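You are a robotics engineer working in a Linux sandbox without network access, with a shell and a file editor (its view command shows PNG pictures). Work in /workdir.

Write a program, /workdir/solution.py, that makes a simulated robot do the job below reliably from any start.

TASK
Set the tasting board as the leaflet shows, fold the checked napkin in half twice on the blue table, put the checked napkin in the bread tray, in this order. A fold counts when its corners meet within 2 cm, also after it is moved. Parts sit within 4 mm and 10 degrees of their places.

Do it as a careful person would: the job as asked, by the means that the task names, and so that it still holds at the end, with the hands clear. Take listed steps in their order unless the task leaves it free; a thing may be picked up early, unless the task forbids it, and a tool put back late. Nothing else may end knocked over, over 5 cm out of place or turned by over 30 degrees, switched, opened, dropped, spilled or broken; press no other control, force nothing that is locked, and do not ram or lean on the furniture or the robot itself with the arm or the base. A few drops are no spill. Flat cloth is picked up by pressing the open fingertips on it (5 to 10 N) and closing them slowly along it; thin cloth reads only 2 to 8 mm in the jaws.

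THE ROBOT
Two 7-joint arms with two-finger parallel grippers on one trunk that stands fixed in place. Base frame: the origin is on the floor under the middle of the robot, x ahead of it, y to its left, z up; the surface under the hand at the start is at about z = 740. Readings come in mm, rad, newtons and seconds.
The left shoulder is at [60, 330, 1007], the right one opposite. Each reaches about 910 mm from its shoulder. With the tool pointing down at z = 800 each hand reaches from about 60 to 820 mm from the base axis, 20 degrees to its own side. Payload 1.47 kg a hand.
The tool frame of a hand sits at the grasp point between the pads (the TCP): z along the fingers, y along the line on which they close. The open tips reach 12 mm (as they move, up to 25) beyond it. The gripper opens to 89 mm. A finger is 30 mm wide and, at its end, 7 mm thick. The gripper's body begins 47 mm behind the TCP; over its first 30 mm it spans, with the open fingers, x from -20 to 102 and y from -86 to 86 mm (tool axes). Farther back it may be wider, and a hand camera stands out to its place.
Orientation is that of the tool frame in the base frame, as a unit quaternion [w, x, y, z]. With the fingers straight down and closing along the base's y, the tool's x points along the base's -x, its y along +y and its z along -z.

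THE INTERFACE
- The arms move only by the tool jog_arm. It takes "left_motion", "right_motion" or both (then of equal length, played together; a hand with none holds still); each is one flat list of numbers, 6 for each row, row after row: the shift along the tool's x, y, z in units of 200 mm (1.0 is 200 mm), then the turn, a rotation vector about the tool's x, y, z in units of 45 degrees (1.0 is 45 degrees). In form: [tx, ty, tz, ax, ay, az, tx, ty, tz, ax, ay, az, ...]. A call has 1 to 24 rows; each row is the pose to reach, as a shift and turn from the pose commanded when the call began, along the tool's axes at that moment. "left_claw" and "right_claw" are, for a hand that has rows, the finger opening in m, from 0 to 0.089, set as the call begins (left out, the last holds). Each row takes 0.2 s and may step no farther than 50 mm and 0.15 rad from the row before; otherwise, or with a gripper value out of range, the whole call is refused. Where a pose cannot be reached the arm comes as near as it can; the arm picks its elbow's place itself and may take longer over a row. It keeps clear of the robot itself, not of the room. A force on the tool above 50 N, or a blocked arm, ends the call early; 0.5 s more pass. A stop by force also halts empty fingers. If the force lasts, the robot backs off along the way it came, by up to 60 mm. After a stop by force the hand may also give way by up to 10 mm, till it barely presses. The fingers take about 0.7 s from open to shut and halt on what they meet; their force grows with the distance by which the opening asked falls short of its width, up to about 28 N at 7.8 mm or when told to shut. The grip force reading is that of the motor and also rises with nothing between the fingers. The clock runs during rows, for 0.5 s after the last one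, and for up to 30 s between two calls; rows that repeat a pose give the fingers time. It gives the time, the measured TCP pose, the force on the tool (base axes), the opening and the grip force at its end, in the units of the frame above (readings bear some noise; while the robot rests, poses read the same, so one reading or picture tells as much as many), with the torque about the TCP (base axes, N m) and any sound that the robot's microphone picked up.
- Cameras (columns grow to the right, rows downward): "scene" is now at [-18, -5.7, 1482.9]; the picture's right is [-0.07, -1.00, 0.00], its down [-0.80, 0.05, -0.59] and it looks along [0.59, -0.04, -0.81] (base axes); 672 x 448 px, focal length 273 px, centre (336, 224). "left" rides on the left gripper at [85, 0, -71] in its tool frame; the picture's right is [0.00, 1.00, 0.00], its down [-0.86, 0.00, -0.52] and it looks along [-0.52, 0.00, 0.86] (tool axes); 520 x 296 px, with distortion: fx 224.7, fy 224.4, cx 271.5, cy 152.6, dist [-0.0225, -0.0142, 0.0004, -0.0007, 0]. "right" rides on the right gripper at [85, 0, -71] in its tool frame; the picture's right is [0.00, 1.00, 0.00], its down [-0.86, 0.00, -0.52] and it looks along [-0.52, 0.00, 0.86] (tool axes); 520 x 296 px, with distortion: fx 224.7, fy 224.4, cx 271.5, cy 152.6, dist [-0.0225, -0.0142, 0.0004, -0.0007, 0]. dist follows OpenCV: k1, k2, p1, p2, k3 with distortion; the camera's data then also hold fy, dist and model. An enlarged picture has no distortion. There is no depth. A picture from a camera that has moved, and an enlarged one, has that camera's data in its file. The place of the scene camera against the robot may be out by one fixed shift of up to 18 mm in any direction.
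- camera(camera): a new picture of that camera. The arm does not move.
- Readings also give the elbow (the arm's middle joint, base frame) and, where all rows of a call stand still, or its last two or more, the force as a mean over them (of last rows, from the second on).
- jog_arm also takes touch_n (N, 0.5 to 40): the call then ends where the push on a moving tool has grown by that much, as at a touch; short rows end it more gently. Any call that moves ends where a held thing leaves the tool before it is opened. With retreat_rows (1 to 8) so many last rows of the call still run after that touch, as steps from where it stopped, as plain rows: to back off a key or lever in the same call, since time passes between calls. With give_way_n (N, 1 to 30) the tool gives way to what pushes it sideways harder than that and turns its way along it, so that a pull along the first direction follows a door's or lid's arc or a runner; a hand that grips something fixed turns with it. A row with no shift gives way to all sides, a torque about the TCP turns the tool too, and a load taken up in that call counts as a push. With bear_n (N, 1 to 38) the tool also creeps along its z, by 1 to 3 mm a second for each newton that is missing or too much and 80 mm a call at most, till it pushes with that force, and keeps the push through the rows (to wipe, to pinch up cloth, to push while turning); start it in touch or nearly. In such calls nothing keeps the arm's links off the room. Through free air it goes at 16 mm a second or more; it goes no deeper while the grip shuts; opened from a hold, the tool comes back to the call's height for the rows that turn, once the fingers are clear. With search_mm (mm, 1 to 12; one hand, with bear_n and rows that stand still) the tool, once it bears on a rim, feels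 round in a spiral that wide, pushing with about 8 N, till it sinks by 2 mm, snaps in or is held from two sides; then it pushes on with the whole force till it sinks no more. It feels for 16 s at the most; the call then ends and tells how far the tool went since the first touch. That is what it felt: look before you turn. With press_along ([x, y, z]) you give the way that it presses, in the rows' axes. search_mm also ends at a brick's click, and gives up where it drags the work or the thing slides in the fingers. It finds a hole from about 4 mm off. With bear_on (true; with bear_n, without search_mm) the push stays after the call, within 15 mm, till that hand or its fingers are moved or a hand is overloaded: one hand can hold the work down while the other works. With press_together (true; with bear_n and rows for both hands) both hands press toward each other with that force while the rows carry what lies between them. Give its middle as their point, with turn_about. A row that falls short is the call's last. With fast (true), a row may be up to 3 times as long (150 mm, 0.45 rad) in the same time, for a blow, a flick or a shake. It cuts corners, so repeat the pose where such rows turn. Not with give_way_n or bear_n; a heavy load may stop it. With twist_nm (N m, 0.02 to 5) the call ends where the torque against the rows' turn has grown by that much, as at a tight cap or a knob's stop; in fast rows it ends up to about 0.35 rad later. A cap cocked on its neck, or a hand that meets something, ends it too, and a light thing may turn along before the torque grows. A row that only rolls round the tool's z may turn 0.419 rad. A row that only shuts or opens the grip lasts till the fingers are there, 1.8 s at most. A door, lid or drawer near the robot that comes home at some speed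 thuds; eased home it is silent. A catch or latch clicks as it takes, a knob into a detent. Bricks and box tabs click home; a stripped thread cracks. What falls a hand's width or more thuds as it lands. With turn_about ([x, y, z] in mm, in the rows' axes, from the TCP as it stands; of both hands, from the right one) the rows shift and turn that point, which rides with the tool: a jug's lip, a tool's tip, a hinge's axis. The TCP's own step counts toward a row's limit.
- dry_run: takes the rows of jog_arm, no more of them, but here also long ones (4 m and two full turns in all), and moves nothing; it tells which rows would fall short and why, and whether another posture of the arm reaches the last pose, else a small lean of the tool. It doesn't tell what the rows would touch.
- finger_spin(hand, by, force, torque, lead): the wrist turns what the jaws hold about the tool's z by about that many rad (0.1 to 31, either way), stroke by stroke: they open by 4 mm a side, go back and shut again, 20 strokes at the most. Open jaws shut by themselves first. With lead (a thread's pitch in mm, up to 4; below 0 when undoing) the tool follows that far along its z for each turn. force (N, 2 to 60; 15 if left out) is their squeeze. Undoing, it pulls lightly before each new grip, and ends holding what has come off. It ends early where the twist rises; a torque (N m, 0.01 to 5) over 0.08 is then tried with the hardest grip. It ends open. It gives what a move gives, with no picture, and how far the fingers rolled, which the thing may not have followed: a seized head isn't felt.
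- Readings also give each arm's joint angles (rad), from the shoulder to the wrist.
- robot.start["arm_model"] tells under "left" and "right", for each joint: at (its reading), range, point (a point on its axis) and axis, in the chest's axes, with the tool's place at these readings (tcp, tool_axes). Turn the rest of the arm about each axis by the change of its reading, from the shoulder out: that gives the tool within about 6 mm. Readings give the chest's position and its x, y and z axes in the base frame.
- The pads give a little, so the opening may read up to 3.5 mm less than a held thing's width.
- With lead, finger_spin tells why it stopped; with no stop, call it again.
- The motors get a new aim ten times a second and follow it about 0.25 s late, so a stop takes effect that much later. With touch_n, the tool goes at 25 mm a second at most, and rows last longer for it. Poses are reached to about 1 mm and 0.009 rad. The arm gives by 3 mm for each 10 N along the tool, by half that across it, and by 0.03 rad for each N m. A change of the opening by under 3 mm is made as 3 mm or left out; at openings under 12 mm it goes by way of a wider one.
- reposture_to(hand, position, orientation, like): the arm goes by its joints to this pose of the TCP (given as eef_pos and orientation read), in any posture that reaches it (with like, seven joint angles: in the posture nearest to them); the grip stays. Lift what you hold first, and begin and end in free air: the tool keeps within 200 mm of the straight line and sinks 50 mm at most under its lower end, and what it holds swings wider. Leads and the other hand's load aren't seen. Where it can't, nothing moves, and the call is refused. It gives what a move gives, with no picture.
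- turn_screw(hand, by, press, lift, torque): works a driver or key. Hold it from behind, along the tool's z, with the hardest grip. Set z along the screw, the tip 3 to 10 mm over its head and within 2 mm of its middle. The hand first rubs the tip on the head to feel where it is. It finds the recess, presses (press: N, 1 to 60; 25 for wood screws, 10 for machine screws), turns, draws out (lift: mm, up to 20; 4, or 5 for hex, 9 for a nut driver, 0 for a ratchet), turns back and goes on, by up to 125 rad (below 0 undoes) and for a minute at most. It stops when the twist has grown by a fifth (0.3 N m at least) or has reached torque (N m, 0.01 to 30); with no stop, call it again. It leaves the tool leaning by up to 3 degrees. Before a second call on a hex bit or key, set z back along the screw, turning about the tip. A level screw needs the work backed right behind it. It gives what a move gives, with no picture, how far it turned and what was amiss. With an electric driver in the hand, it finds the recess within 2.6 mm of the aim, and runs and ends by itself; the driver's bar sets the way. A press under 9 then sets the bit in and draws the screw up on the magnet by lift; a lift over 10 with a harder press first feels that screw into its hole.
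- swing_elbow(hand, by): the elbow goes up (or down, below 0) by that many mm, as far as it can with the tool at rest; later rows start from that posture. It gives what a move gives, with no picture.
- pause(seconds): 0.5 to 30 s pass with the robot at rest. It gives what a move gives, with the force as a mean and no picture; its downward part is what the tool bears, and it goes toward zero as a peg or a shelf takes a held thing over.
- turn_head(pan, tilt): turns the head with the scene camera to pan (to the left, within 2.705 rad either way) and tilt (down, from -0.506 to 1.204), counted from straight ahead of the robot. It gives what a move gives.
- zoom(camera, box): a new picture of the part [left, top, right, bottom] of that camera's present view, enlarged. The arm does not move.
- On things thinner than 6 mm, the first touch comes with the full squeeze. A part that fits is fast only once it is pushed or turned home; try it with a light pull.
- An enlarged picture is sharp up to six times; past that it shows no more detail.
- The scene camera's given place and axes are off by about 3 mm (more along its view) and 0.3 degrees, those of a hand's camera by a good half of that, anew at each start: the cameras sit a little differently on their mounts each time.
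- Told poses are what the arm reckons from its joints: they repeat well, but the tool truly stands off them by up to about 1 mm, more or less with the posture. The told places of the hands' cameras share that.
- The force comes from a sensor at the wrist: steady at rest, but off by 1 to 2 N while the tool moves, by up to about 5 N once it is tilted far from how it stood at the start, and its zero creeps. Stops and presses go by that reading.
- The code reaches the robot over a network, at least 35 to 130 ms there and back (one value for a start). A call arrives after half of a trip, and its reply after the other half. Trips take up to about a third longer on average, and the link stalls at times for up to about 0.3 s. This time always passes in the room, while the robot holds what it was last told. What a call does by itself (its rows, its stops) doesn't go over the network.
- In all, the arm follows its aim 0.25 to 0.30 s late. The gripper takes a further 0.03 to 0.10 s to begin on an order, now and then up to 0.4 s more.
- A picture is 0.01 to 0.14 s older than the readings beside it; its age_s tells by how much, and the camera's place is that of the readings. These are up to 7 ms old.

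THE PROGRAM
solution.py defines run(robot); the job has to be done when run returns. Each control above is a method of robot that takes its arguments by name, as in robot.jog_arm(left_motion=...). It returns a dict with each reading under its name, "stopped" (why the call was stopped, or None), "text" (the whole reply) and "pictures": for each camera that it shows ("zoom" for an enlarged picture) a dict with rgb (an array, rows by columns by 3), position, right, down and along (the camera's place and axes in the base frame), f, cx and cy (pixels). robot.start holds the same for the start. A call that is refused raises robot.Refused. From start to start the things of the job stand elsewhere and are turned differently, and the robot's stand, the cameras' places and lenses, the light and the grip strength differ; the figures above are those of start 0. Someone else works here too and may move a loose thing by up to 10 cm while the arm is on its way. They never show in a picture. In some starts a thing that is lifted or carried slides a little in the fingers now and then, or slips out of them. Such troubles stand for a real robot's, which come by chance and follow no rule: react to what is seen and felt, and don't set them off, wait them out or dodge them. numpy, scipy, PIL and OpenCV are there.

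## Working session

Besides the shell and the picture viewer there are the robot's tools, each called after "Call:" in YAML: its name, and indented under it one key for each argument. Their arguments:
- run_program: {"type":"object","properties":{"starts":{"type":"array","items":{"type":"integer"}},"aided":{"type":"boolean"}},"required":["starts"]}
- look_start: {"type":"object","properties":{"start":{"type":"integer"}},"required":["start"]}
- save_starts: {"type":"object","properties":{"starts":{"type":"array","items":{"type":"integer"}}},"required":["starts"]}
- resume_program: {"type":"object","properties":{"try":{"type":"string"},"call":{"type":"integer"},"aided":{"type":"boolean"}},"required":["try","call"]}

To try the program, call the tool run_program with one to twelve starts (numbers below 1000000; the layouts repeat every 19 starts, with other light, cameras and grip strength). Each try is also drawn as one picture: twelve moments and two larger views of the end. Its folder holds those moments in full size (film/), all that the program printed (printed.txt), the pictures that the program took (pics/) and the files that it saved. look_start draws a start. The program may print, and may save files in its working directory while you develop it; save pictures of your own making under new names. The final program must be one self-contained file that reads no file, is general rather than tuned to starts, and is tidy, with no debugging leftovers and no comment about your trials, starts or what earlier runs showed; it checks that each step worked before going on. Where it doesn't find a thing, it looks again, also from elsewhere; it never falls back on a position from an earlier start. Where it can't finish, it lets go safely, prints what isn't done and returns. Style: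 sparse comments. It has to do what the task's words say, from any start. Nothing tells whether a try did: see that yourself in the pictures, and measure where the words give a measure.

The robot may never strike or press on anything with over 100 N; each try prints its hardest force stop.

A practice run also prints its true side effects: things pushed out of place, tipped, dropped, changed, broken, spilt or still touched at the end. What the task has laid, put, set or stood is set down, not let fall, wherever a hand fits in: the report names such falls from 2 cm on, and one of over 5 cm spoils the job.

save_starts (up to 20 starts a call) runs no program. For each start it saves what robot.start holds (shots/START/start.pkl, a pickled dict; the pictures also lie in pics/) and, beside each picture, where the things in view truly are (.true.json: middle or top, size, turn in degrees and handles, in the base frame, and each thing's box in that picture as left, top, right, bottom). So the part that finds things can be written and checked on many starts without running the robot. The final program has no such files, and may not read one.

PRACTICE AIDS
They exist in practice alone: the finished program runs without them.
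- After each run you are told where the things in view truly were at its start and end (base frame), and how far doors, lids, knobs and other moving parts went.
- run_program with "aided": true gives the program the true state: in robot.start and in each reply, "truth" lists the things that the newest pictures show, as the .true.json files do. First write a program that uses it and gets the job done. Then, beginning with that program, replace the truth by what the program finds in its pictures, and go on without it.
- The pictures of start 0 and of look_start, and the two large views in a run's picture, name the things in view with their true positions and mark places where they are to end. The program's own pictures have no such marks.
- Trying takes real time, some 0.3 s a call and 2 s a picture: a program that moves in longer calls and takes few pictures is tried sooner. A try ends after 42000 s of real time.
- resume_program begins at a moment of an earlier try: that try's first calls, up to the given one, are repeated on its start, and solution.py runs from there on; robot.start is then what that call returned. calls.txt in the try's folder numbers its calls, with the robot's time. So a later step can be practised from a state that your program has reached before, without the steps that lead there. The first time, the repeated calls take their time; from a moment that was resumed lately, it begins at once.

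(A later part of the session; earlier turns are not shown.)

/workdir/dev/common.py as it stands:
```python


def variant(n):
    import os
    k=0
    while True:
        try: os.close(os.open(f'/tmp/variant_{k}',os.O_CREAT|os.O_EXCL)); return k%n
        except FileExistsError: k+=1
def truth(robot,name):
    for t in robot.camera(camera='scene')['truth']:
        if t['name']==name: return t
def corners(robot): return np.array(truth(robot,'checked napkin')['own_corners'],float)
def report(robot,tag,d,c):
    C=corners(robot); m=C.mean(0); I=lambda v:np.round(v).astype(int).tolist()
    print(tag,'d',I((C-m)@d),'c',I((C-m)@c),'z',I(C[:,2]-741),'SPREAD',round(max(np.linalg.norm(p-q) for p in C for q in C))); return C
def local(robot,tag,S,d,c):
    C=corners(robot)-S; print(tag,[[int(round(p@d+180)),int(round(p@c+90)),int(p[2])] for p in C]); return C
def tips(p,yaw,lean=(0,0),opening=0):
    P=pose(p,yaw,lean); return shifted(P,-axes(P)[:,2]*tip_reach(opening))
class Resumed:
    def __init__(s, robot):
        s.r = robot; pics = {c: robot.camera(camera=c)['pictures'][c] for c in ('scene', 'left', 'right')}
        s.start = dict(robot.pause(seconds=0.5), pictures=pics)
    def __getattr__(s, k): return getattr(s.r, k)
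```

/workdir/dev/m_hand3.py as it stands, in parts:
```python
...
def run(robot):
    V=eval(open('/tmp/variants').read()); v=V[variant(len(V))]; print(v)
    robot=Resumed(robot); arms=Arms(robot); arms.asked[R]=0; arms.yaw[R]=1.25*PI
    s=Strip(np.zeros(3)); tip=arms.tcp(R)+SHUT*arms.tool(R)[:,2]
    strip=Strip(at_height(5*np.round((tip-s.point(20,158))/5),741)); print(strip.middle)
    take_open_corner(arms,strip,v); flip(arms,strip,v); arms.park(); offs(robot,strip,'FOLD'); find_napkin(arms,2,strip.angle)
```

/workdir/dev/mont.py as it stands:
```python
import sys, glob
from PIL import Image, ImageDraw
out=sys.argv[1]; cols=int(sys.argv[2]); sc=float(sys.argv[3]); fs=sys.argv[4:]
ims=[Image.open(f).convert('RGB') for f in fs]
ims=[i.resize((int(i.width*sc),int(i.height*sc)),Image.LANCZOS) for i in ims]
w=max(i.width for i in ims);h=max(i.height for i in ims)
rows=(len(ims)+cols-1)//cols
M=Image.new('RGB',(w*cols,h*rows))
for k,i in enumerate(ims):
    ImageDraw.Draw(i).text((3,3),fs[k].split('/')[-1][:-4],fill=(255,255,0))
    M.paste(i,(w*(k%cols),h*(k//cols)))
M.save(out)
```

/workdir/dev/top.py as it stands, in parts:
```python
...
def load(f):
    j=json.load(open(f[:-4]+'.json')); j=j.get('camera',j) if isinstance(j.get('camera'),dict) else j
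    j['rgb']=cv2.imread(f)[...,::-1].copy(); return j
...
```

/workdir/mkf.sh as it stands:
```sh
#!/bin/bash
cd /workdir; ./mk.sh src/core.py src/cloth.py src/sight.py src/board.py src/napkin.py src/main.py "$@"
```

View /tmp/m.png

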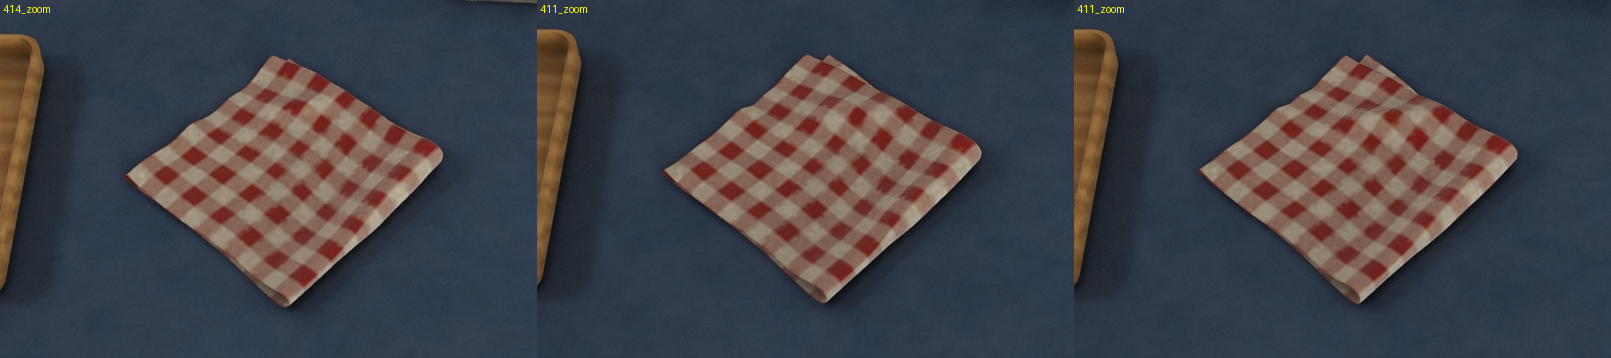

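```bash
cd /workdir && grep -v zoom runs/218_start302/log.txt | sed -n 6,26p | cut -c1-200; python - <<'E'
import glob,json,subprocess
Z=sorted(f for f in glob.glob('/workdir/runs/218_start302/pics/*zoom.png') if json.load(open(f[:-4]+'.json'))['position'][2]<1200)
subprocess.run(['python','/workdir/dev/mont.py','/tmp/m.png','3','0.9']+Z[:3])
E
echo "[{'G':(35,53),'du':6,'dv':1,'ru':2}]" > /tmp/variants; ./mkf.sh dev/common.py dev/m_hand3.py
```

```text
10 jog_ar park<__init__ | r [260.3, -600.2, 960.8] F[0.4, 0.2, 0.5] w88.8
15 jog_ar rise<travel<place_card | r [260.1, -600.2, 960.7] F[0.4, 0.2, 0.7] w88.8
16 jog_ar travel<place_card | r [699.5, -450.9, 914.4] F[0.2, -0.1, 0.4] w21.6
17 jog_ar look_at_slot<place_card | r [700.5, -452.5, 848.0] F[0.3, 0.2, 0.9] w21.6
18 jog_ar grip<look_at_slot<place_card | r [700.1, -452.4, 847.5] F[0.3, 0.5, 0.7] w21.6
20 jog_ar rise<travel<find_standing_card<pick_card | r [700.1, -452.3, 914.2] F[0.4, 0.2, -0.1] w21.6
21 jog_ar travel<find_standing_card<pick_card<place_card | r [703.9, -456.5, 915.1] F[0.0, 0.0, 0.6] w21.6
22 jog_ar view_from<find_standing_card<pick_card<place_card | r [704.8, -456.9, 870.6] F[0.3, -0.1, 0.5] w21.6
24 jog_ar view_from<find_standing_card<pick_card<place_card | r [703.9, -454.8, 844.5] F[0.1, 0.1, 0.8] w21.6
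26 jog_ar view_from<find_standing_card<pick_card<place_card | r [703.9, -456.1, 845.3] F[0.2, 0.0, 0.6] w21.6
28 jog_ar view_from<find_standing_card<pick_card<place_card | r [702.7, -456.1, 844.8] F[0.4, 0.3, 0.4] w21.6
30 jog_ar rise<travel<look_down<look_at_card | r [702.7, -456.8, 914.0] F[0.3, 0.3, -0.7] w21.6
31 jog_ar travel<look_down<look_at_card<lay_card_ready | r [704.6, -457.0, 917.0] F[0.2, 0.1, -0.1] w54.0
32 jog_ar look_down<look_at_card<lay_card_ready<pick_card | r [665.6, -445.7, 879.4] F[0.3, -0.3, 0.6] w53.7
34 jog_ar make_safe | l [260.9, 599.3, 959.8] F[0.3, 0.3, 0.0] w88.8
35 jog_ar make_safe | r [665.8, -445.2, 913.9] F[0.1, -0.1, -0.2] w53.7
36 jog_ar park<__init__ | r [259.6, -600.4, 959.8] F[0.4, 0.0, 0.6] w53.7
41 jog_ar rise<travel<place_card | r [260.0, -600.8, 960.2] F[0.0, -0.1, 0.6] w53.7
42 jog_ar travel<place_card | r [699.7, -452.7, 915.3] F[-0.4, 0.1, 0.4] w21.6
43 jog_ar look_at_slot<place_card | r [700.5, -451.4, 847.3] F[0.1, 0.0, 0.0] w21.9
44 jog_ar grip<look_at_slot<place_card | r [700.6, -451.2, 847.2] F[0.1, 0.1, 0.2] w21.6
```

View /tmp/m.png

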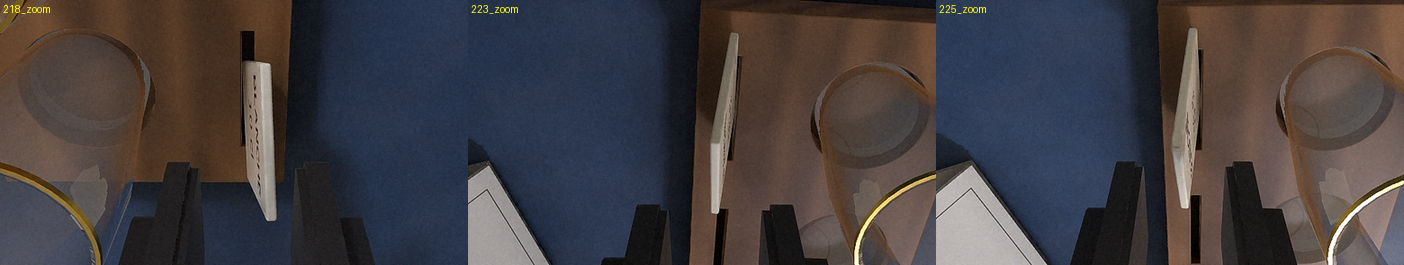

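Call:
resume_program:
  try: "204_start283"
  call: 337
  aided: true

```text
start 283: the program ran to its end; ended at 497 s after 30 calls; force stops 0; side effects: none; picture: runs/219_start283/film.png
truly, at the start (base frame, mm): beer tasting board middle [696.0, -337.0, 751.0], turned 71.0 degrees; tasting glass middle [493.0, -179.0, 784.0], turned -18.0 degrees; wheat beer card middle [420.0, -358.0, 770.0], turned -90.0 degrees; tasting glass middle [534.0, -323.0, 784.0], turned -154.0 degrees; pale beer card middle [420.0, -225.0, 770.0], turned -90.0 degrees; tasting glass middle [474.0, -523.0, 784.0], turned 129.0 degrees; amber beer card middle [420.0, -424.0, 770.0], turned -90.0 degrees; tasting glass middle [352.0, -210.0, 784.0], turned -144.0 degrees; hoppy beer card middle [420.0, -292.0, 770.0], turned -90.0 degrees; checked napkin middle [563.0, 62.0, 740.0], its own corners [[379.0, 250.0, 741.0], [378.0, -112.0, 741.0], [738.0, -120.0, 741.0], [739.0, 243.0, 741.0]], 100% lying open; blue table top [695.0, 20.0, 740.0], turned -90.0 degrees; bread tray top [591.0, 406.0, 745.0], turned -87.0 degrees
truly, at the end (base frame, mm): beer tasting board middle [696.0, -337.0, 751.0], turned 71.0 degrees; tasting glass middle [716.0, -229.0, 793.0], turned -18.0 degrees; wheat beer card middle [700.0, -453.0, 774.0], turned 71.0 degrees; tasting glass middle [669.0, -365.0, 793.0], turned -154.0 degrees; pale beer card middle [724.0, -384.0, 774.0], turned 71.0 degrees; tasting glass middle [645.0, -434.0, 793.0], turned 129.0 degrees; amber beer card middle [748.0, -317.0, 774.0], turned 71.0 degrees; tasting glass middle [692.0, -297.0, 793.0], turned -144.0 degrees; hoppy beer card middle [769.0, -249.0, 774.0], turned 71.0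 degrees; checked napkin middle [608.0, 79.0, 744.0], its own corners [[600.0, 202.0, 742.0], [602.0, 201.0, 742.0], [596.0, 203.0, 745.0], [596.0, 191.0, 741.0]], 27% lying open; blue table top [695.0, 20.0, 740.0], turned -90.0 degrees; bread tray top [591.0, 406.0, 745.0], turned -87.0 degrees; bread tray middle [591.0, 406.0, 755.0], turned -87.0 degrees
{'G': (35, 53), 'du': 6, 'dv': 1, 'ru': 2}
[535.  -0. 741.]
flat [[-4,7,0],[-5,-9,0]] shut [[11,16,1],[8,-2,10]] w 1.9 1.9
landed w 1.9 2.4 [ 2.6 -2.2 -1.7] [-2.8  2.8  2.1]
FOLD [[11,8,11],[-3,-8,-5],[1,4,1]] C1-C2 [3, 6, -3] = 13
```

```bash
cd /workdir && cat mkf.sh && wc -l src/*.py && diff src_bak25/board.py src/board.py; diff src_bak25/napkin.py src/napkin.py
```

```text
#!/bin/bash
cd /workdir; ./mk.sh src/core.py src/cloth.py src/sight.py src/board.py src/napkin.py src/main.py "$@"
  574 src/board.py
   81 src/cloth.py
  389 src/core.py
   19 src/main.py
  307 src/napkin.py
  385 src/sight.py
 1755 total
448,449c448,452
< def insert_card(arms, board, k, yaw, below):
<     """Stands the held card on the wood beside its slot, looks, and moves it over into the slot."""
---
> def insert_card(arms, board, k, yaw, below, askew):
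>     """Stands the held card on the wood beside its slot, looks, and moves it over into the slot.
> 
>     A card that has slid in the fingers, or that may be askew in them, is gripped anew on the wood.
>     """
455c458
<         if abs(slid) < 2:
---
>         if abs(slid) < 2 and not askew:
460c463
<         slid = press_down(arms, beside, 12, below)[0]
---
>         slid, askew = press_down(arms, beside, 12, below)[0], False
485c488
<     if again:
---
>     if again:  # a card that has dropped into its slot may look right and still sit on the rim
487,489c490
<         found, home = look_at_slot(arms, board, k)
<         if home:
<             return
---
>         found = look_at_slot(arms, board, k)[0]
504c505
<         board = insert_card(arms, board, k, yaw, below)
---
>         board = insert_card(arms, board, k, yaw, below, askew=board.distance(top) < 5)
170,171c170,171
<     corner = [(110, 55, 100, 0.3, 0), (200, 55, 125, 0.33, 0), (273, 54, 95, 0.4, 0.15),
<               (327, 53, 45, 0.45, 0.25), (343, 53, 18, 0.45, 0.25)]
---
>     corner = [(110, 55, 100, 0.3, 0), (200, 55, 125, 0.33, 0), (275, 54, 95, 0.4, 0.15),
>               (330, 53, 45, 0.45, 0.25), (346, 53, 18, 0.45, 0.25)]
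```

```bash
cd /workdir && cat src/board.py
```

```text
# ---------------------------------------------------------------- setting the board

CLEAR = 915.0


def low_route(survey, start, goal, obstacles, wary=2.5, own=70):
    """Points for the foot of a carried thing: low, and over bare table if it can be, so that a slip does no harm.

    An obstacle is a middle, the distance to keep from it and the height of its top.
    What the survey shows within `own` of the start is the thing itself.
    """
    cells, bare = survey.points[::5, ::5], survey.bare[::5, ::5]
    raised = (survey.board.distance(cells) < 35) | (bare < 26) & (apart(cells, start) >= own)
    height = np.where(raised, BOARD_TOP, TABLE)
    for centre, radius, top in obstacles:
        near = apart(cells, centre) < min(radius, apart(centre, start) - 8, apart(centre, goal) - 8)
        height[near] = np.maximum(height[near], top)
    cost = 1 + wary * np.clip(1 - bare / 45, 0, 1) + wary ** 2 * np.maximum(height - BOARD_TOP, 0) / 50
    cost += survey.leaflet[::5, ::5]
    index = np.arange(cost.size).reshape(cost.shape)
    links = [(index[1:-1, 1:-1].ravel(), np.roll(index, (i, j), (0, 1))[1:-1, 1:-1].ravel(), math.hypot(i, j))
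             for i, j in itertools.product((-1, 0, 1), repeat=2) if i or j]
    a, b, w = (np.concatenate(v) for v in zip(*[(a, b, d * cost.ravel()[b]) for a, b, d in links]))
    cells = cells.reshape(-1, 3)
    first, last = (np.argmin(np.linalg.norm((cells - p)[:, :2], axis=1)) for p in (start, goal))
    before = dijkstra(sparse.csr_matrix((w, (a, b)), (cost.size,) * 2), indices=first, return_predecessors=True)[1]
    chain = [last]
    while before[chain[0]] >= 0:
        chain.insert(0, before[chain[0]])
    route = np.vstack([start, start, cells[chain[1:-1]], goal, goal])
    route[1:-1] = ndimage.uniform_filter1d(route, 3, axis=0)[1:-1]
    route[:, 2] = ndimage.maximum_filter1d(height.ravel()[[first, first, *chain[1:-1], last, last]], 5) + 14
    return route


def carry_along(arms, route, yaw, below, turn_at=0):
    """Takes the point `below` the TCP along the route, turning to `yaw` at one of its points."""
    before = arms.pose(R)[3]
    poses = [within_reach(R, p, before, below) for p in route[:turn_at + 1]]
    arms.follow({R: poses + [within_reach(R, p, yaw, below) for p in route[turn_at:]]}, step=15)


def settle(arms, goal, below=0.0):
    """Goes to a pose, and on till the readings put the point `below` the TCP in its place."""
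    arms.move({R: goal}, rest=1)
    for _ in range(3):
        error = goal[:3] - arms.tcp(R) + below * (axes(goal) - arms.tool(R))[:, 2]
        if np.linalg.norm(error) < 0.25:
            break
        arms.shift_by([R], error, rest=1)


def rise(arms):
    arms.move({R: within_reach(R, at_height(arms.tcp(R), max(CLEAR, arms.tcp(R)[2])), arms.pose(R)[3])})


def travel(arms, p, yaw, opening):
    rise(arms)
    arms.move({R: within_reach(R, at_height(p, CLEAR), yaw)}, {R: opening})


def camera_room(survey, p, yaw):
    """How far the hand's camera keeps from the leaflet, and the wrist from its stop; negative if they do not."""
    housing = [p - 105 * heading(yaw) + s * heading(yaw + PI / 2) for s in (-35, 35)]
    return min(15 - survey.value(survey.leaflet, housing).max() / 2, 100 * (2.75 - abs(wrap(yaw - middle_yaw(p)))))


def board_yaw(survey, p):
    """The yaw at which the jaws close across the board at p."""
    yaws = [wrist_yaw(survey.board.angle + a, p) for a in (0, PI)]
    return max(yaws, key=lambda yaw: camera_room(survey, p, yaw) + math.cos(yaw) - 0.7 * math.sin(yaw))


def refit_board(arms, view, board):
    """The board by the part of the hand's picture that lies above the fingers; None if it is not there."""
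    view.rgb = view.rgb[:int(view.project(arms.tcp(R) + arms.tool(R) @ [15, 0, 25])[1])]
    board, support = board.fitted(view, 5)
    return board if support > 16 else None


def press_down(arms, goal, depth, below):
    """Lowers what is held from `goal` till it bears. Returns the depth still missing and where it bears."""
    settle(arms, goal, below)
    force, torque = arms.force(R), arms.torque(R)
    arms.shift_by([R], (depth + 8) * axes(goal)[:, 2], touch_n=2.5, step=4)
    arms.shift_by([R], [0, 0, 0], rest=4, bear_n=4)
    force, torque = arms.force(R) - force, arms.torque(R) - torque
    contact = (np.cross(UP, torque) - below * at_height(force, 0)) / max(force[2], 1)
    return depth - (goal[2] - arms.tcp(R)[2]), contact


def back_up(arms, z):
    arms.move({R: shifted(arms.pose(R), (z - arms.tcp(R)[2]) * UP)}, step=6)


def glass_yaw(survey, glass, wanted):
    """The yaw nearest to `wanted` at which the open fingers and the camera have room at this glass."""
    others = [(g, 28) for g in survey.glasses if apart(g, glass) > 30] + [(p, 4) for p in survey.rack]

    def room(yaw):
        gaps = [math.hypot(max(abs((p - glass) @ heading(yaw)) - 15, 0),
                           max(abs((p - glass) @ heading(yaw + PI / 2)) - 50, 0)) - r for p, r in others]
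        return min(gaps + [camera_room(survey, glass, yaw), 8])

    return max((wrist_yaw(wanted + a, glass) for a in span(-PI, PI, PI / 18)),
               key=lambda yaw: room(yaw) - 0.5 * abs(yaw - wanted))


def pick_glass(arms, rim, yaw, levels):
    """Grips a glass that stands on one of these levels from above. Returns its rim's middle."""
    travel(arms, rim, yaw, 72)
    for _ in range(3):
        arms.move({R: within_reach(R, rim + 50 * UP, yaw)}, rest=1)
        view = arms.look(R, rim, 50)
        rims = [r for z in levels for r in find_rims(view, at_height(rim, z + RIM_HEIGHT), 20)]
        rim = fit_rim(view, max(rims, key=lambda r: r[0])[1], 5, 7) if rims else None
        if rim is None:
            break
        if apart(rim, arms.tcp(R)) < 5:
            arms.move({R: within_reach(R, rim + 30 * UP, yaw)})
            if arms.move({R: within_reach(R, rim - 5 * UP, yaw)}, touch_n=4):
                break
            arms.grip({R: 42})
            if 46 < arms.width(R) < 57:
                return rim
            arms.grip({R: 72})
            break
    raise Failed("the glass is not where it was")


def rim_in_hand(arms, view, expected):
    """The middle of the held glass's rim in tool axes."""
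    for slid in (0, 8, 16):
        rim = fit_rim(view, arms.tcp(R) + arms.tool(R) @ (expected + slid * UP), 7, 0)
        if rim is not None and arms.width(R) > 46:
            return (rim - arms.tcp(R)) @ arms.tool(R)
    raise Failed("the glass is not in the hand")


def seat_glass(arms, goal, below):
    """Lowers the held glass into the well under it, moving away from wherever it bears on the rim."""
    for allowed in (2, 2, 2, 3, 3, 5, 5):
        missing, contact = press_down(arms, goal, BOARD_TOP + 4 - SEAT, below)
        if missing < allowed:
            return
        back_up(arms, goal[2])
        goal = shifted(goal, -unit(contact) * (1.5 if missing < 8 else 2.5))
    raise Failed("the glass does not go into its well")


def release_glass(arms, well):
    """Lets go of the glass in its well and looks at it; if it leans, moves its foot under it."""
    seated, upright = arms.pose(R), at_height(well, SEAT + RIM_HEIGHT)
    for allowed in (4.5, 4.5, 6, 12):
        arms.grip({R: 66})
        arms.move({R: shifted(seated, 62 * UP)}, {R: 76}, rest=1)
        rim = fit_rim(arms.look(R, upright, 45), upright, 10, 5)
        off = np.inf if rim is None else np.linalg.norm(rim - upright)
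        if off < allowed:
            return
        if off > 18 or arms.move({R: seated}, touch_n=4):
            break
        arms.grip({R: 42})
        seated = shifted(seated, 2.5 * unit(at_height(rim - upright, 0)))
        arms.move({R: seated}, rest=1)
    raise Failed("the glass does not stand in its well")


def place_glass(arms, survey, filled):
    """Stands one more glass in a well. Returns the number of that well."""
    board = survey.board
    empty = [k for k in range(4) if k not in filled]
    survey.search(arms, lambda: survey.loose_glasses(filled))
    loose = survey.loose_glasses(filled)
    glass, k = min(itertools.product(loose, empty), key=lambda pair: apart(pair[0], board.wells[pair[1]]))
    yaw = board_yaw(survey, board.wells[k])
    levels = [TABLE] if board.distance(glass) > 10 else [SEAT, BOARD_TOP]
    rim = pick_glass(arms, glass, glass_yaw(survey, glass, yaw), levels)
    gripped = (rim - arms.tcp(R)) @ arms.tool(R)
    first_seen = rim_in_hand(arms, arms.look(R), gripped)
    others = [g for g in loose if g is not glass] + [board.wells[j] for j in filled]
    obstacles = [(g, 80, SEAT + 90) for g in others] + [(p, 44, RACK_SEAT + CARD_HEIGHT) for p in survey.rack]
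    route = low_route(survey, rim, board.wells[k], obstacles)
    edge = max(1, int(np.argmax([board.distance(p) < 60 for p in route])))
    held, way_back = gripped, route[:0]
    try:
        for leg in (route[:edge], route[edge:]):
            room = [min([apart(p, g) for g in others] + [80]) for p in leg]
            carry_along(arms, leg, yaw, held[2] + RIM_HEIGHT, int(np.argmax(room)))
            way_back = np.vstack([leg[::-1], way_back])
            arms.shift_by([R], [0, 0, 0])
            view = arms.look(R)
            slid = rim_in_hand(arms, view, first_seen) - first_seen
            held = gripped + slid * (np.linalg.norm(slid) > 4)
            board = refit_board(arms, view, board) or board
        if board is survey.board:
            raise Failed("the board is not where it was")
        below = held[2] + RIM_HEIGHT
        goal = within_reach(R, board.wells[k] + 4 * UP + held[0] * heading(yaw), wrap(board.angle, yaw, PI), below)
        seat_glass(arms, goal, below)
    except Failed:
        if len(way_back) and arms.width(R) > 46:
            carry_along(arms, way_back, arms.pose(R)[3], held[2] + RIM_HEIGHT)
        raise
    release_glass(arms, board.wells[k])
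    return k


def hand_room(survey, route, yaw, half_width=55):
    """How far the hand's body keeps from the leaflet along a route, and from the glasses at its ends."""
    offsets = np.reshape(survey.board.wells, (-1, 1, 3)) - [route[0], route[-1]]
    gaps = np.hypot(np.maximum(np.abs(offsets @ heading(yaw) + 41) - 61, 0),
                    np.maximum(np.abs(offsets @ heading(yaw + PI / 2)) - half_width, 0))
    return min(gaps.min() - 28, *(camera_room(survey, p, yaw) + 5 for p in route))


def roomy_yaw(survey, route):
    yaws = wrist_yaw(PI + np.array(sorted(span(-PI, PI, PI / 12), key=abs)), route[0])
    return max(yaws, key=lambda yaw: min(hand_room(survey, route, yaw), 15))


def clear_spot(survey, fallen, size, glasses):
    """A place on the bare table for a fallen thing, with room for a leaning hand to its left and right."""
    cells, bare = survey.points[::5, ::5], survey.bare[::5, ::5]
    bare = np.where(apart(cells, fallen) < 60, np.maximum(bare, 30), bare)
    room = 80 - np.maximum(size + 30 - 2 * bare, 0)
    cards = [top for top, _ in survey.cards.values() if top is not fallen] + survey.board.slots
    for p, radius in [(card, 2) for card in cards] + [(glass, RIM_RADIUS) for glass in glasses]:
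        offset = p - cells
        room = np.minimum(room, np.hypot(offset[..., 0], offset[..., 1] - offset[..., 1].clip(-150, 230)) - radius)
    room[apart(cells + 210 * Y, SHOULDERS[R]) > 670] = -np.inf
    return cells.reshape(-1, 3)[np.argmax(room - apart(cells, [480, -300]) / 8)]


def look_down(arms, survey, near, radius):
    yaw = roomy_yaw(survey, [near])
    travel(arms, near, yaw, 54)
    arms.move({R: within_reach(R, at_height(near + 40 * heading(yaw), 810 + radius), yaw)}, rest=1)
    return arms.look(R, at_height(near, TABLE), radius)


def look_at_card(arms, survey, near, colour):
    """A picture of a fallen card from above, and the points at which it shows the card."""
    for _ in range(3):
        view = look_down(arms, survey, near, 70)
        face = card_face(view, near, colour)
        if face is None:
            break
        if apart(face.mean(0), near) < 25:
            return view, face
        near = face.mean(0)
    raise Failed(f"the {colour} card is not where it was")


def drag_card(arms, survey, route):
    """Draws a fallen card along the route under the shut fingertips, while they stay on it and the way is clear."""
    middle, yaw = route[0], roomy_yaw(survey, route[:10])
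    least = min(hand_room(survey, route[:1], yaw) - 4, 0)
    travel(arms, middle, yaw, 0)
    arms.move({R: within_reach(R, at_height(middle, SEAT + 95), yaw, SHUT)})
    touched = arms.move({R: within_reach(R, at_height(middle, TABLE - 5), yaw, SHUT)}, touch_n=2.5)
    if not touched or arms.tcp(R)[2] > TABLE + CARD_HEIGHT + SHUT:
        raise Failed("the fallen card is out of reach")
    for p, level in zip(route, np.minimum.accumulate(route[:, 2].clip(0, BOARD_TOP + 20))):
        z = arms.tcp(R)[2] + SHUT * arms.tool(R)[2, 2]
        if z < TABLE + 1.2 or p[2] > level or hand_room(survey, [p], yaw) < least:
            return
        if arms.move({R: within_reach(R, at_height(p, z), yaw, SHUT)}, step=4, rest=3, bear_n=4):
            return


def grip_edges(arms, goal, opening):
    """Takes a fallen card by its edges, with the fingertips on the table."""
    arms.move({R: shifted(goal, 50 * UP)}, {R: opening})
    arms.touch_down({R: goal})
    for gap in np.arange(opening, CARD_HEIGHT + 3, -8):
        arms.shift_by([R], [0, 0, 0], {R: gap}, rest=3, bear_n=2)
    arms.shift_by([R], 1.0 * UP)
    arms.grip({R: CARD_WIDTH - 8})
    if not arms.holds(R):
        raise Failed("the card is not in the hand")


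def grip_sides(arms, goal, opening):
    """Takes a fallen glass by its sides, with the fingertips clear of the table."""
    arms.move({R: shifted(goal, 65 * UP)}, {R: opening})
    if not arms.move({R: shifted(goal, 9 * UP)}, touch_n=4):
        arms.grip({R: 40})
    if not arms.holds(R):
        raise Failed("the glass is not in the hand")


def move_fallen(arms, survey, take, route, opening, yaw, turned):
    """Takes a fallen thing at `yaw`, carries it along the route and lays it down at the yaw `turned`."""
    travel(arms, route[0], yaw, opening)
    take(arms, fingertips_at(at_height(route[0], TABLE), yaw, opening), opening)
    end = at_height(route[-1], arms.tcp(R)[2])
    arms.shift_by([R], [0, 0, 0], rest=8, give_way_n=3)  # frees a finger that has closed on something fixed
    tight = ndimage.binary_dilation([hand_room(survey, [p], yaw, 86) < 8 for p in route], iterations=2)
    heights = np.maximum(route[:, 2] - TABLE, 42 * tight) + end[2]
    turn = [pose(end + 32 * UP, a) for a in (yaw, turned) if turned != yaw]
    arms.follow({R: [pose(at_height(p, z), yaw) for p, z in zip(route, heights)] + turn}, step=15)
    arms.move({R: pose(end + UP, turned)}, step=5)
    arms.grip({R: opening})


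def turn_to_left(survey, route, angle, sides):
    """The yaws at which to take a lying thing and to lay it down, so that its top points most to the left; or None."""
    def roomy(yaws, points):
        return [yaw for yaw in wrist_yaw(yaws, points[-1]) if hand_room(survey, points, yaw) > 12]

    takes, lays = roomy(angle + 2 * PI / sides * np.arange(sides), route), roomy(PI / 36 * np.arange(72), route[-1:])
    return min(itertools.product(takes, lays), default=None,
               key=lambda yaws: abs(wrap(angle + yaws[1] - yaws[0] - PI / 2)) + 0.01 * abs(yaws[1] - yaws[0]))


def lay_card_ready(arms, survey, colour):
    """Brings a fallen card to a clear spot, flat and with its top to the left. Returns its pose."""
    def way_from(p, rack_top=BOARD_TOP):
        return low_route(survey, p, spot, obstacles + [(q, 44, rack_top) for q in survey.rack], wary=30)

    near = survey.cards[colour][0]
    spot = clear_spot(survey, near, CARD_HEIGHT, survey.board.wells)
    obstacles = [(well, 90, SEAT + 90) for well in survey.board.wells]
    obstacles += [(top, 55, top[2]) for other, (top, _) in survey.cards.items() if other != colour]
    for _ in range(7):
        view, face = look_at_card(arms, survey, near, colour)
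        flat = fit_flat_card(view, face, colour)
        if flat and apart(flat[0], spot) < 15 and abs(wrap(flat[1] - PI / 2)) < 0.15:
            return flat
        route = way_from(flat[0] if flat else face.mean(0))
        yaws = flat and turn_to_left(survey, route, flat[1], 4)
        grips = ((p, wrist_yaw(a, p)) for p, a in wide_grips(view, face))
        grip = next(((p, a) for p, a in grips if hand_room(survey, [p, *route], a, 86) > 8), None)
        if yaws:
            width = CARD_WIDTH if abs(math.cos(yaws[0] - flat[1])) > 0.5 else CARD_HEIGHT
            move_fallen(arms, survey, grip_edges, route, width + 10, *yaws)
        elif grip:
            move_fallen(arms, survey, grip_edges, way_from(grip[0]), WIDE, grip[1], grip[1])
        else:
            drag_card(arms, survey, way_from(route[0], CLEAR))
        near = arms.tcp(R)
    raise Failed(f"the {colour} card cannot be laid flat")


def tip_up(arms, take, middle, angle, opening, below):
    """Takes a lying thing with a leaning hand and stands it on its foot, which is `below` that point of it."""
    up = heading(angle)
    goal = fingertips_at(at_height(middle, TABLE), angle, opening, -up[:2])
    travel(arms, middle, angle, opening)
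    arms.move({R: shifted(goal, 130 * UP)})
    take(arms, goal, opening)
    now, held, pivot = arms.pose(R), (middle - arms.tcp(R)) @ arms.tool(R), at_height(middle, TABLE + below + 13)
    turning = [shifted(now, np.r_[0, 0, 0, 0, a * up[:2]]) for a in np.linspace(0, PI / 2, 14)]
    arms.follow({R: [pose(pivot - axes(P) @ held, P[3], P[4:]) for P in turning]}, step=15, rest=2)
    arms.shift_by([R], -25 * UP, touch_n=2, step=3)
    arms.shift_by([R], [0, 0, 0], rest=4, bear_n=2)
    arms.grip({R: opening + 2})
    arms.shift_by([R], 70 * UP, step=15)


def stand_glass(arms, survey, near):
    """Brings a glass that lies near that point to a clear spot and stands it up. Returns whether one lay there."""
    glasses = survey.board.wells + [g for g in survey.glasses if apart(g, near) > 60]
    spot = clear_spot(survey, near, RIM_HEIGHT + 10, glasses)
    obstacles = [(g, 90, SEAT + 90) for g in glasses] + [(p, 64, RACK_SEAT + CARD_HEIGHT) for p in survey.rack]
    obstacles += [(p, 95, BOARD_TOP) for p in survey.board.wells + survey.board.slots]
    for _ in range(6):
        view = look_down(arms, survey, near, 110)
        lying = [glass for glass in survey.lying_glasses(view) if apart(glass[0], near) < 70]
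        if not lying or find_rims(view, at_height(lying[0][0], TABLE + RIM_HEIGHT), 20):
            return False
        middle, angle = lying[0]
        if apart(middle, near) > 15:
            near = middle
        elif apart(middle, spot) < 25 and abs(wrap(angle - PI / 2)) < 0.25:
            tip_up(arms, grip_sides, middle + 3 * heading(angle), wrap(angle), 70, RIM_HEIGHT / 2 + 7)
            return True
        else:
            route = low_route(survey, middle, spot, obstacles, wary=30)
            yaws = turn_to_left(survey, route, angle, 2)
            if not yaws:
                break
            move_fallen(arms, survey, grip_sides, route, 70, *yaws)
            near = spot
    raise Failed("the fallen glass cannot be stood up")


def find_standing_card(arms, top, angle, colour, yaw):
    """Centres the hand over a card. Returns its top edge and direction, or None if it does not stand there."""
    def view_from(height):
        arms.move({R: within_reach(R, at_height(top, height), wrap(angle, yaw, PI))}, rest=1)
        return arms.look(R, top, 40)

    travel(arms, top, yaw, 22)
    view = view_from(870)
    found, face = fit_card(view, top, angle, colour), card_face(view, top, colour)
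    if not found and face is not None and not fit_flat_card(view, face, colour):
        top, angle = standing_card(view, face)
        found = fit_card(view_from(870), top, angle, colour)
    for _ in range(3):
        if not found:
            break
        top, angle = found
        found = fit_card(view_from(845), top, angle, colour)
        if found and apart(found[0], top) < 1.5 and abs(found[1] - angle) < 0.03:
            return found
    return None


def pick_card(arms, survey, colour, turn):
    """Grips a card by its faces, standing it up first if it has fallen. Returns the middle of its top edge.

    A card in the rack is taken with the hand turned by `turn` against it, so that its front stays in front.
    """
    top, angle = survey.cards[colour]
    in_rack = abs(wrap(angle, -PI / 2, PI) + PI / 2) < 0.4
    yaw = wrist_yaw(wrap(angle, -PI / 2, PI) + turn, top) if in_rack else wrap(angle, middle_yaw(top), PI)
    found = find_standing_card(arms, top, angle, colour, yaw)
    if not found:
        middle, to_top = lay_card_ready(arms, survey, colour)
        tip_up(arms, grip_edges, middle - 1.5 * UP, to_top, 54, CARD_HEIGHT / 2)
        top, angle = at_height(middle, TABLE + CARD_HEIGHT), to_top - PI / 2
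        found = find_standing_card(arms, top, angle, colour, wrap(angle, middle_yaw(top), PI))
    if found:
        top, yaw = found[0], wrap(found[1], arms.pose(R)[3], PI)
        settle(arms, within_reach(R, top + 36 * UP, yaw))
        if not arms.move({R: within_reach(R, top + 8 * UP, yaw)}, touch_n=4):
            arms.grip({R: 0})
            if 1.2 < arms.width(R) < 5:
                return top
        arms.grip({R: 22})
    raise Failed(f"the {colour} card is not where it was")


def slot_in(arms, goal, depth, below):
    """Lowers the held card into the slot under it, feeling for the slot if it bears on the rim."""
    along, across = heading(goal[3]), heading(goal[3] + PI / 2)
    for u, v in [*itertools.product((0, 1.3, -1.3), (0, 0.9, -0.9)), (0, 2.2), (0, -2.2)]:
        if press_down(arms, shifted(goal, u * along + v * across), depth, below)[0] < 5:
            return
        back_up(arms, goal[2])
    raise Failed("the card does not go into its slot")


def insert_card(arms, board, k, yaw, below, askew):
    """Stands the held card on the wood beside its slot, looks, and moves it over into the slot.

    A card that has slid in the fingers, or that may be askew in them, is gripped anew on the wood.
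    """
    arms.move({R: within_reach(R, board.slots[k] + 7 * board.front + 14 * UP, yaw, below)}, rest=1)
    board = refit_board(arms, arms.look(R), board) or board
    beside = within_reach(R, board.slots[k] + 7 * board.front + 12 * UP, wrap(board.angle, yaw, PI), below)
    slid = press_down(arms, beside, 12, below)[0]
    for opening in (12, 22, 22):
        if abs(slid) < 2 and not askew:
            break
        arms.grip({R: opening})
        arms.shift_by([R], slid * arms.tool(R)[:, 2], step=4, touch_n=3)
        arms.grip({R: 0})
        slid, askew = press_down(arms, beside, 12, below)[0], False
    below += slid
    foot, outward = at_height(arms.tcp(R) + below * arms.tool(R)[:, 2], BOARD_TOP), -heading(arms.pose(R)[3])
    try:
        shift, turn = card_to_slot(arms.look(R, foot + 19 * outward, 27), foot, outward, board, k)
        goal = shifted(arms.pose(R), np.r_[shift + 3.5 * UP, turn])
    finally:
        back_up(arms, arms.tcp(R)[2] + 3.5)
    slot_in(arms, goal, BOARD_TOP + 2.5 - SEAT, below)
    return board


def look_at_slot(arms, board, k):
    """The top edge of the card in the k-th slot, or None, and whether it is home; the hand is over that slot."""
    top = at_height(board.slots[k], SEAT + CARD_HEIGHT)
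    arms.move({R: within_reach(R, top + 48 * UP, arms.pose(R)[3])})
    arms.grip({R: 22}, rest=1)
    found = fit_card(arms.look(R, top, 35), top, board.angle, list(CARDS)[k])
    return found, bool(found) and abs((found[0] - top) @ board.along) < 5 and apart(found[0], top) < 10


def place_card(arms, survey, k, again):
    """Stands the k-th card in the k-th slot, with the face that was to the front still to the front."""
    board, colour = survey.board, list(CARDS)[k]
    yaw = board_yaw(survey, board.slots[k])
    if again:  # a card that has dropped into its slot may look right and still sit on the rim
        travel(arms, board.slots[k], yaw, 22)
        found = look_at_slot(arms, board, k)[0]
        if found and apart(found[0], board.slots[k]) < 15:
            survey.cards[colour] = found
    survey.search(arms, lambda: colour in survey.cards)
    top = pick_card(arms, survey, colour, yaw - board.angle)
    home, below = arms.pose(R), arms.tcp(R)[2] - top[2] + CARD_HEIGHT
    cards = [(slot, board.angle) for slot in board.slots[:k]]
    cards += [survey.cards[c] for c in list(CARDS)[k + 1:] if c in survey.cards]
    obstacles = [(well, 56, SEAT + 90) for well in board.wells]
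    obstacles += [(p + u * heading(a), 32, SEAT + CARD_HEIGHT) for u in (-20, 0, 20) for p, a in cards]
    route = low_route(survey, top, board.slots[k] + 7 * board.front, obstacles, own=0)
    arms.shift_by([R], 18 * UP, step=6)
    room = [min([apart(p, o[0]) for o in obstacles] + [50]) for p in route]
    carry_along(arms, route, yaw, below, int(np.argmax(room)))
    try:
        board = insert_card(arms, board, k, yaw, below, askew=board.distance(top) < 5)
    except Failed:
        if arms.width(R) > 1.2:
            carry_along(arms, route[::-1], home[3], below + 10, len(route) - 1 - int(np.argmax(room)))
            slot_in(arms, shifted(home, 17 * UP), 17, below)
            arms.grip({R: 22})
        raise
    lean = 0.08 * board.front  # keeps the opening finger off the glass
    arms.move({R: shifted(arms.pose(R), np.r_[(arms.tcp(R)[2] - SEAT - 6) * lean + 2 * UP, 0, -lean[:2]])}, rest=1)
    arms.grip({R: 13})
    if not look_at_slot(arms, board, k)[1]:
        raise Failed(f"the {colour} card does not stand in its slot")


def attempt(arms, step, tries=4):
    """Runs a step, and again after a failure; the step is told how often it has failed."""
    for failures in range(tries):
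        try:
            return step(failures)
        except (Failed, arms.robot.Refused) as problem:
            make_safe(arms)
            if failures == tries - 1:
                raise Failed(str(problem))
            print(f"{problem}; trying again")


def make_safe(arms):
    """Sets down whatever the hands hold, and raises them."""
    for h in HANDS:
        if arms.holds(h):
            if arms.move({h: shifted(arms.pose(h), (TABLE + 15 - arms.tcp(h)[2]) * UP)}, touch_n=3, step=3):
                arms.grip({h: min(arms.width(h) + 14, OPEN)})
        elif not arms.asked[h]:
            arms.grip({h: 24})
        arms.shift_by([h], max(CLEAR - arms.tcp(h)[2], 0) * UP, give_way_n=25)


def set_board(arms):
    def survey():
        nonlocal board
        seen = Survey(arms, board)
        board = seen.board
        return seen

    def calibrate(_):
        nonlocal board
        seen = survey()
        near = board.centre - 70 * X
        travel(arms, near, wrist_yaw(1.5 * PI, near), OPEN)
        arms.shift_by([R], [0, 0, 0], rest=3)
        arms.calibrate_hand(R)
        close, support = board.fitted(arms.look(R), 40)
        if support < 35:
            raise Failed("the board is not where it was")
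        arms.calibrate_scene(seen.view, board.wells + board.slots, close.wells + close.slots)
        board = close

    def next_glass(failures):
        seen = survey()
        if failures > 1 or not seen.loose_glasses(filled):
            if any(stand_glass(arms, seen, middle) for middle, _ in seen.lying_glasses(seen.view)):
                seen = survey()
        filled.append(place_glass(arms, seen, filled))

    board, filled = None, []
    attempt(arms, calibrate)
    for _ in range(4):
        attempt(arms, next_glass, 5)
    for k in range(4):
        attempt(arms, lambda failures: place_card(arms, survey(), k, failures), 5)
```

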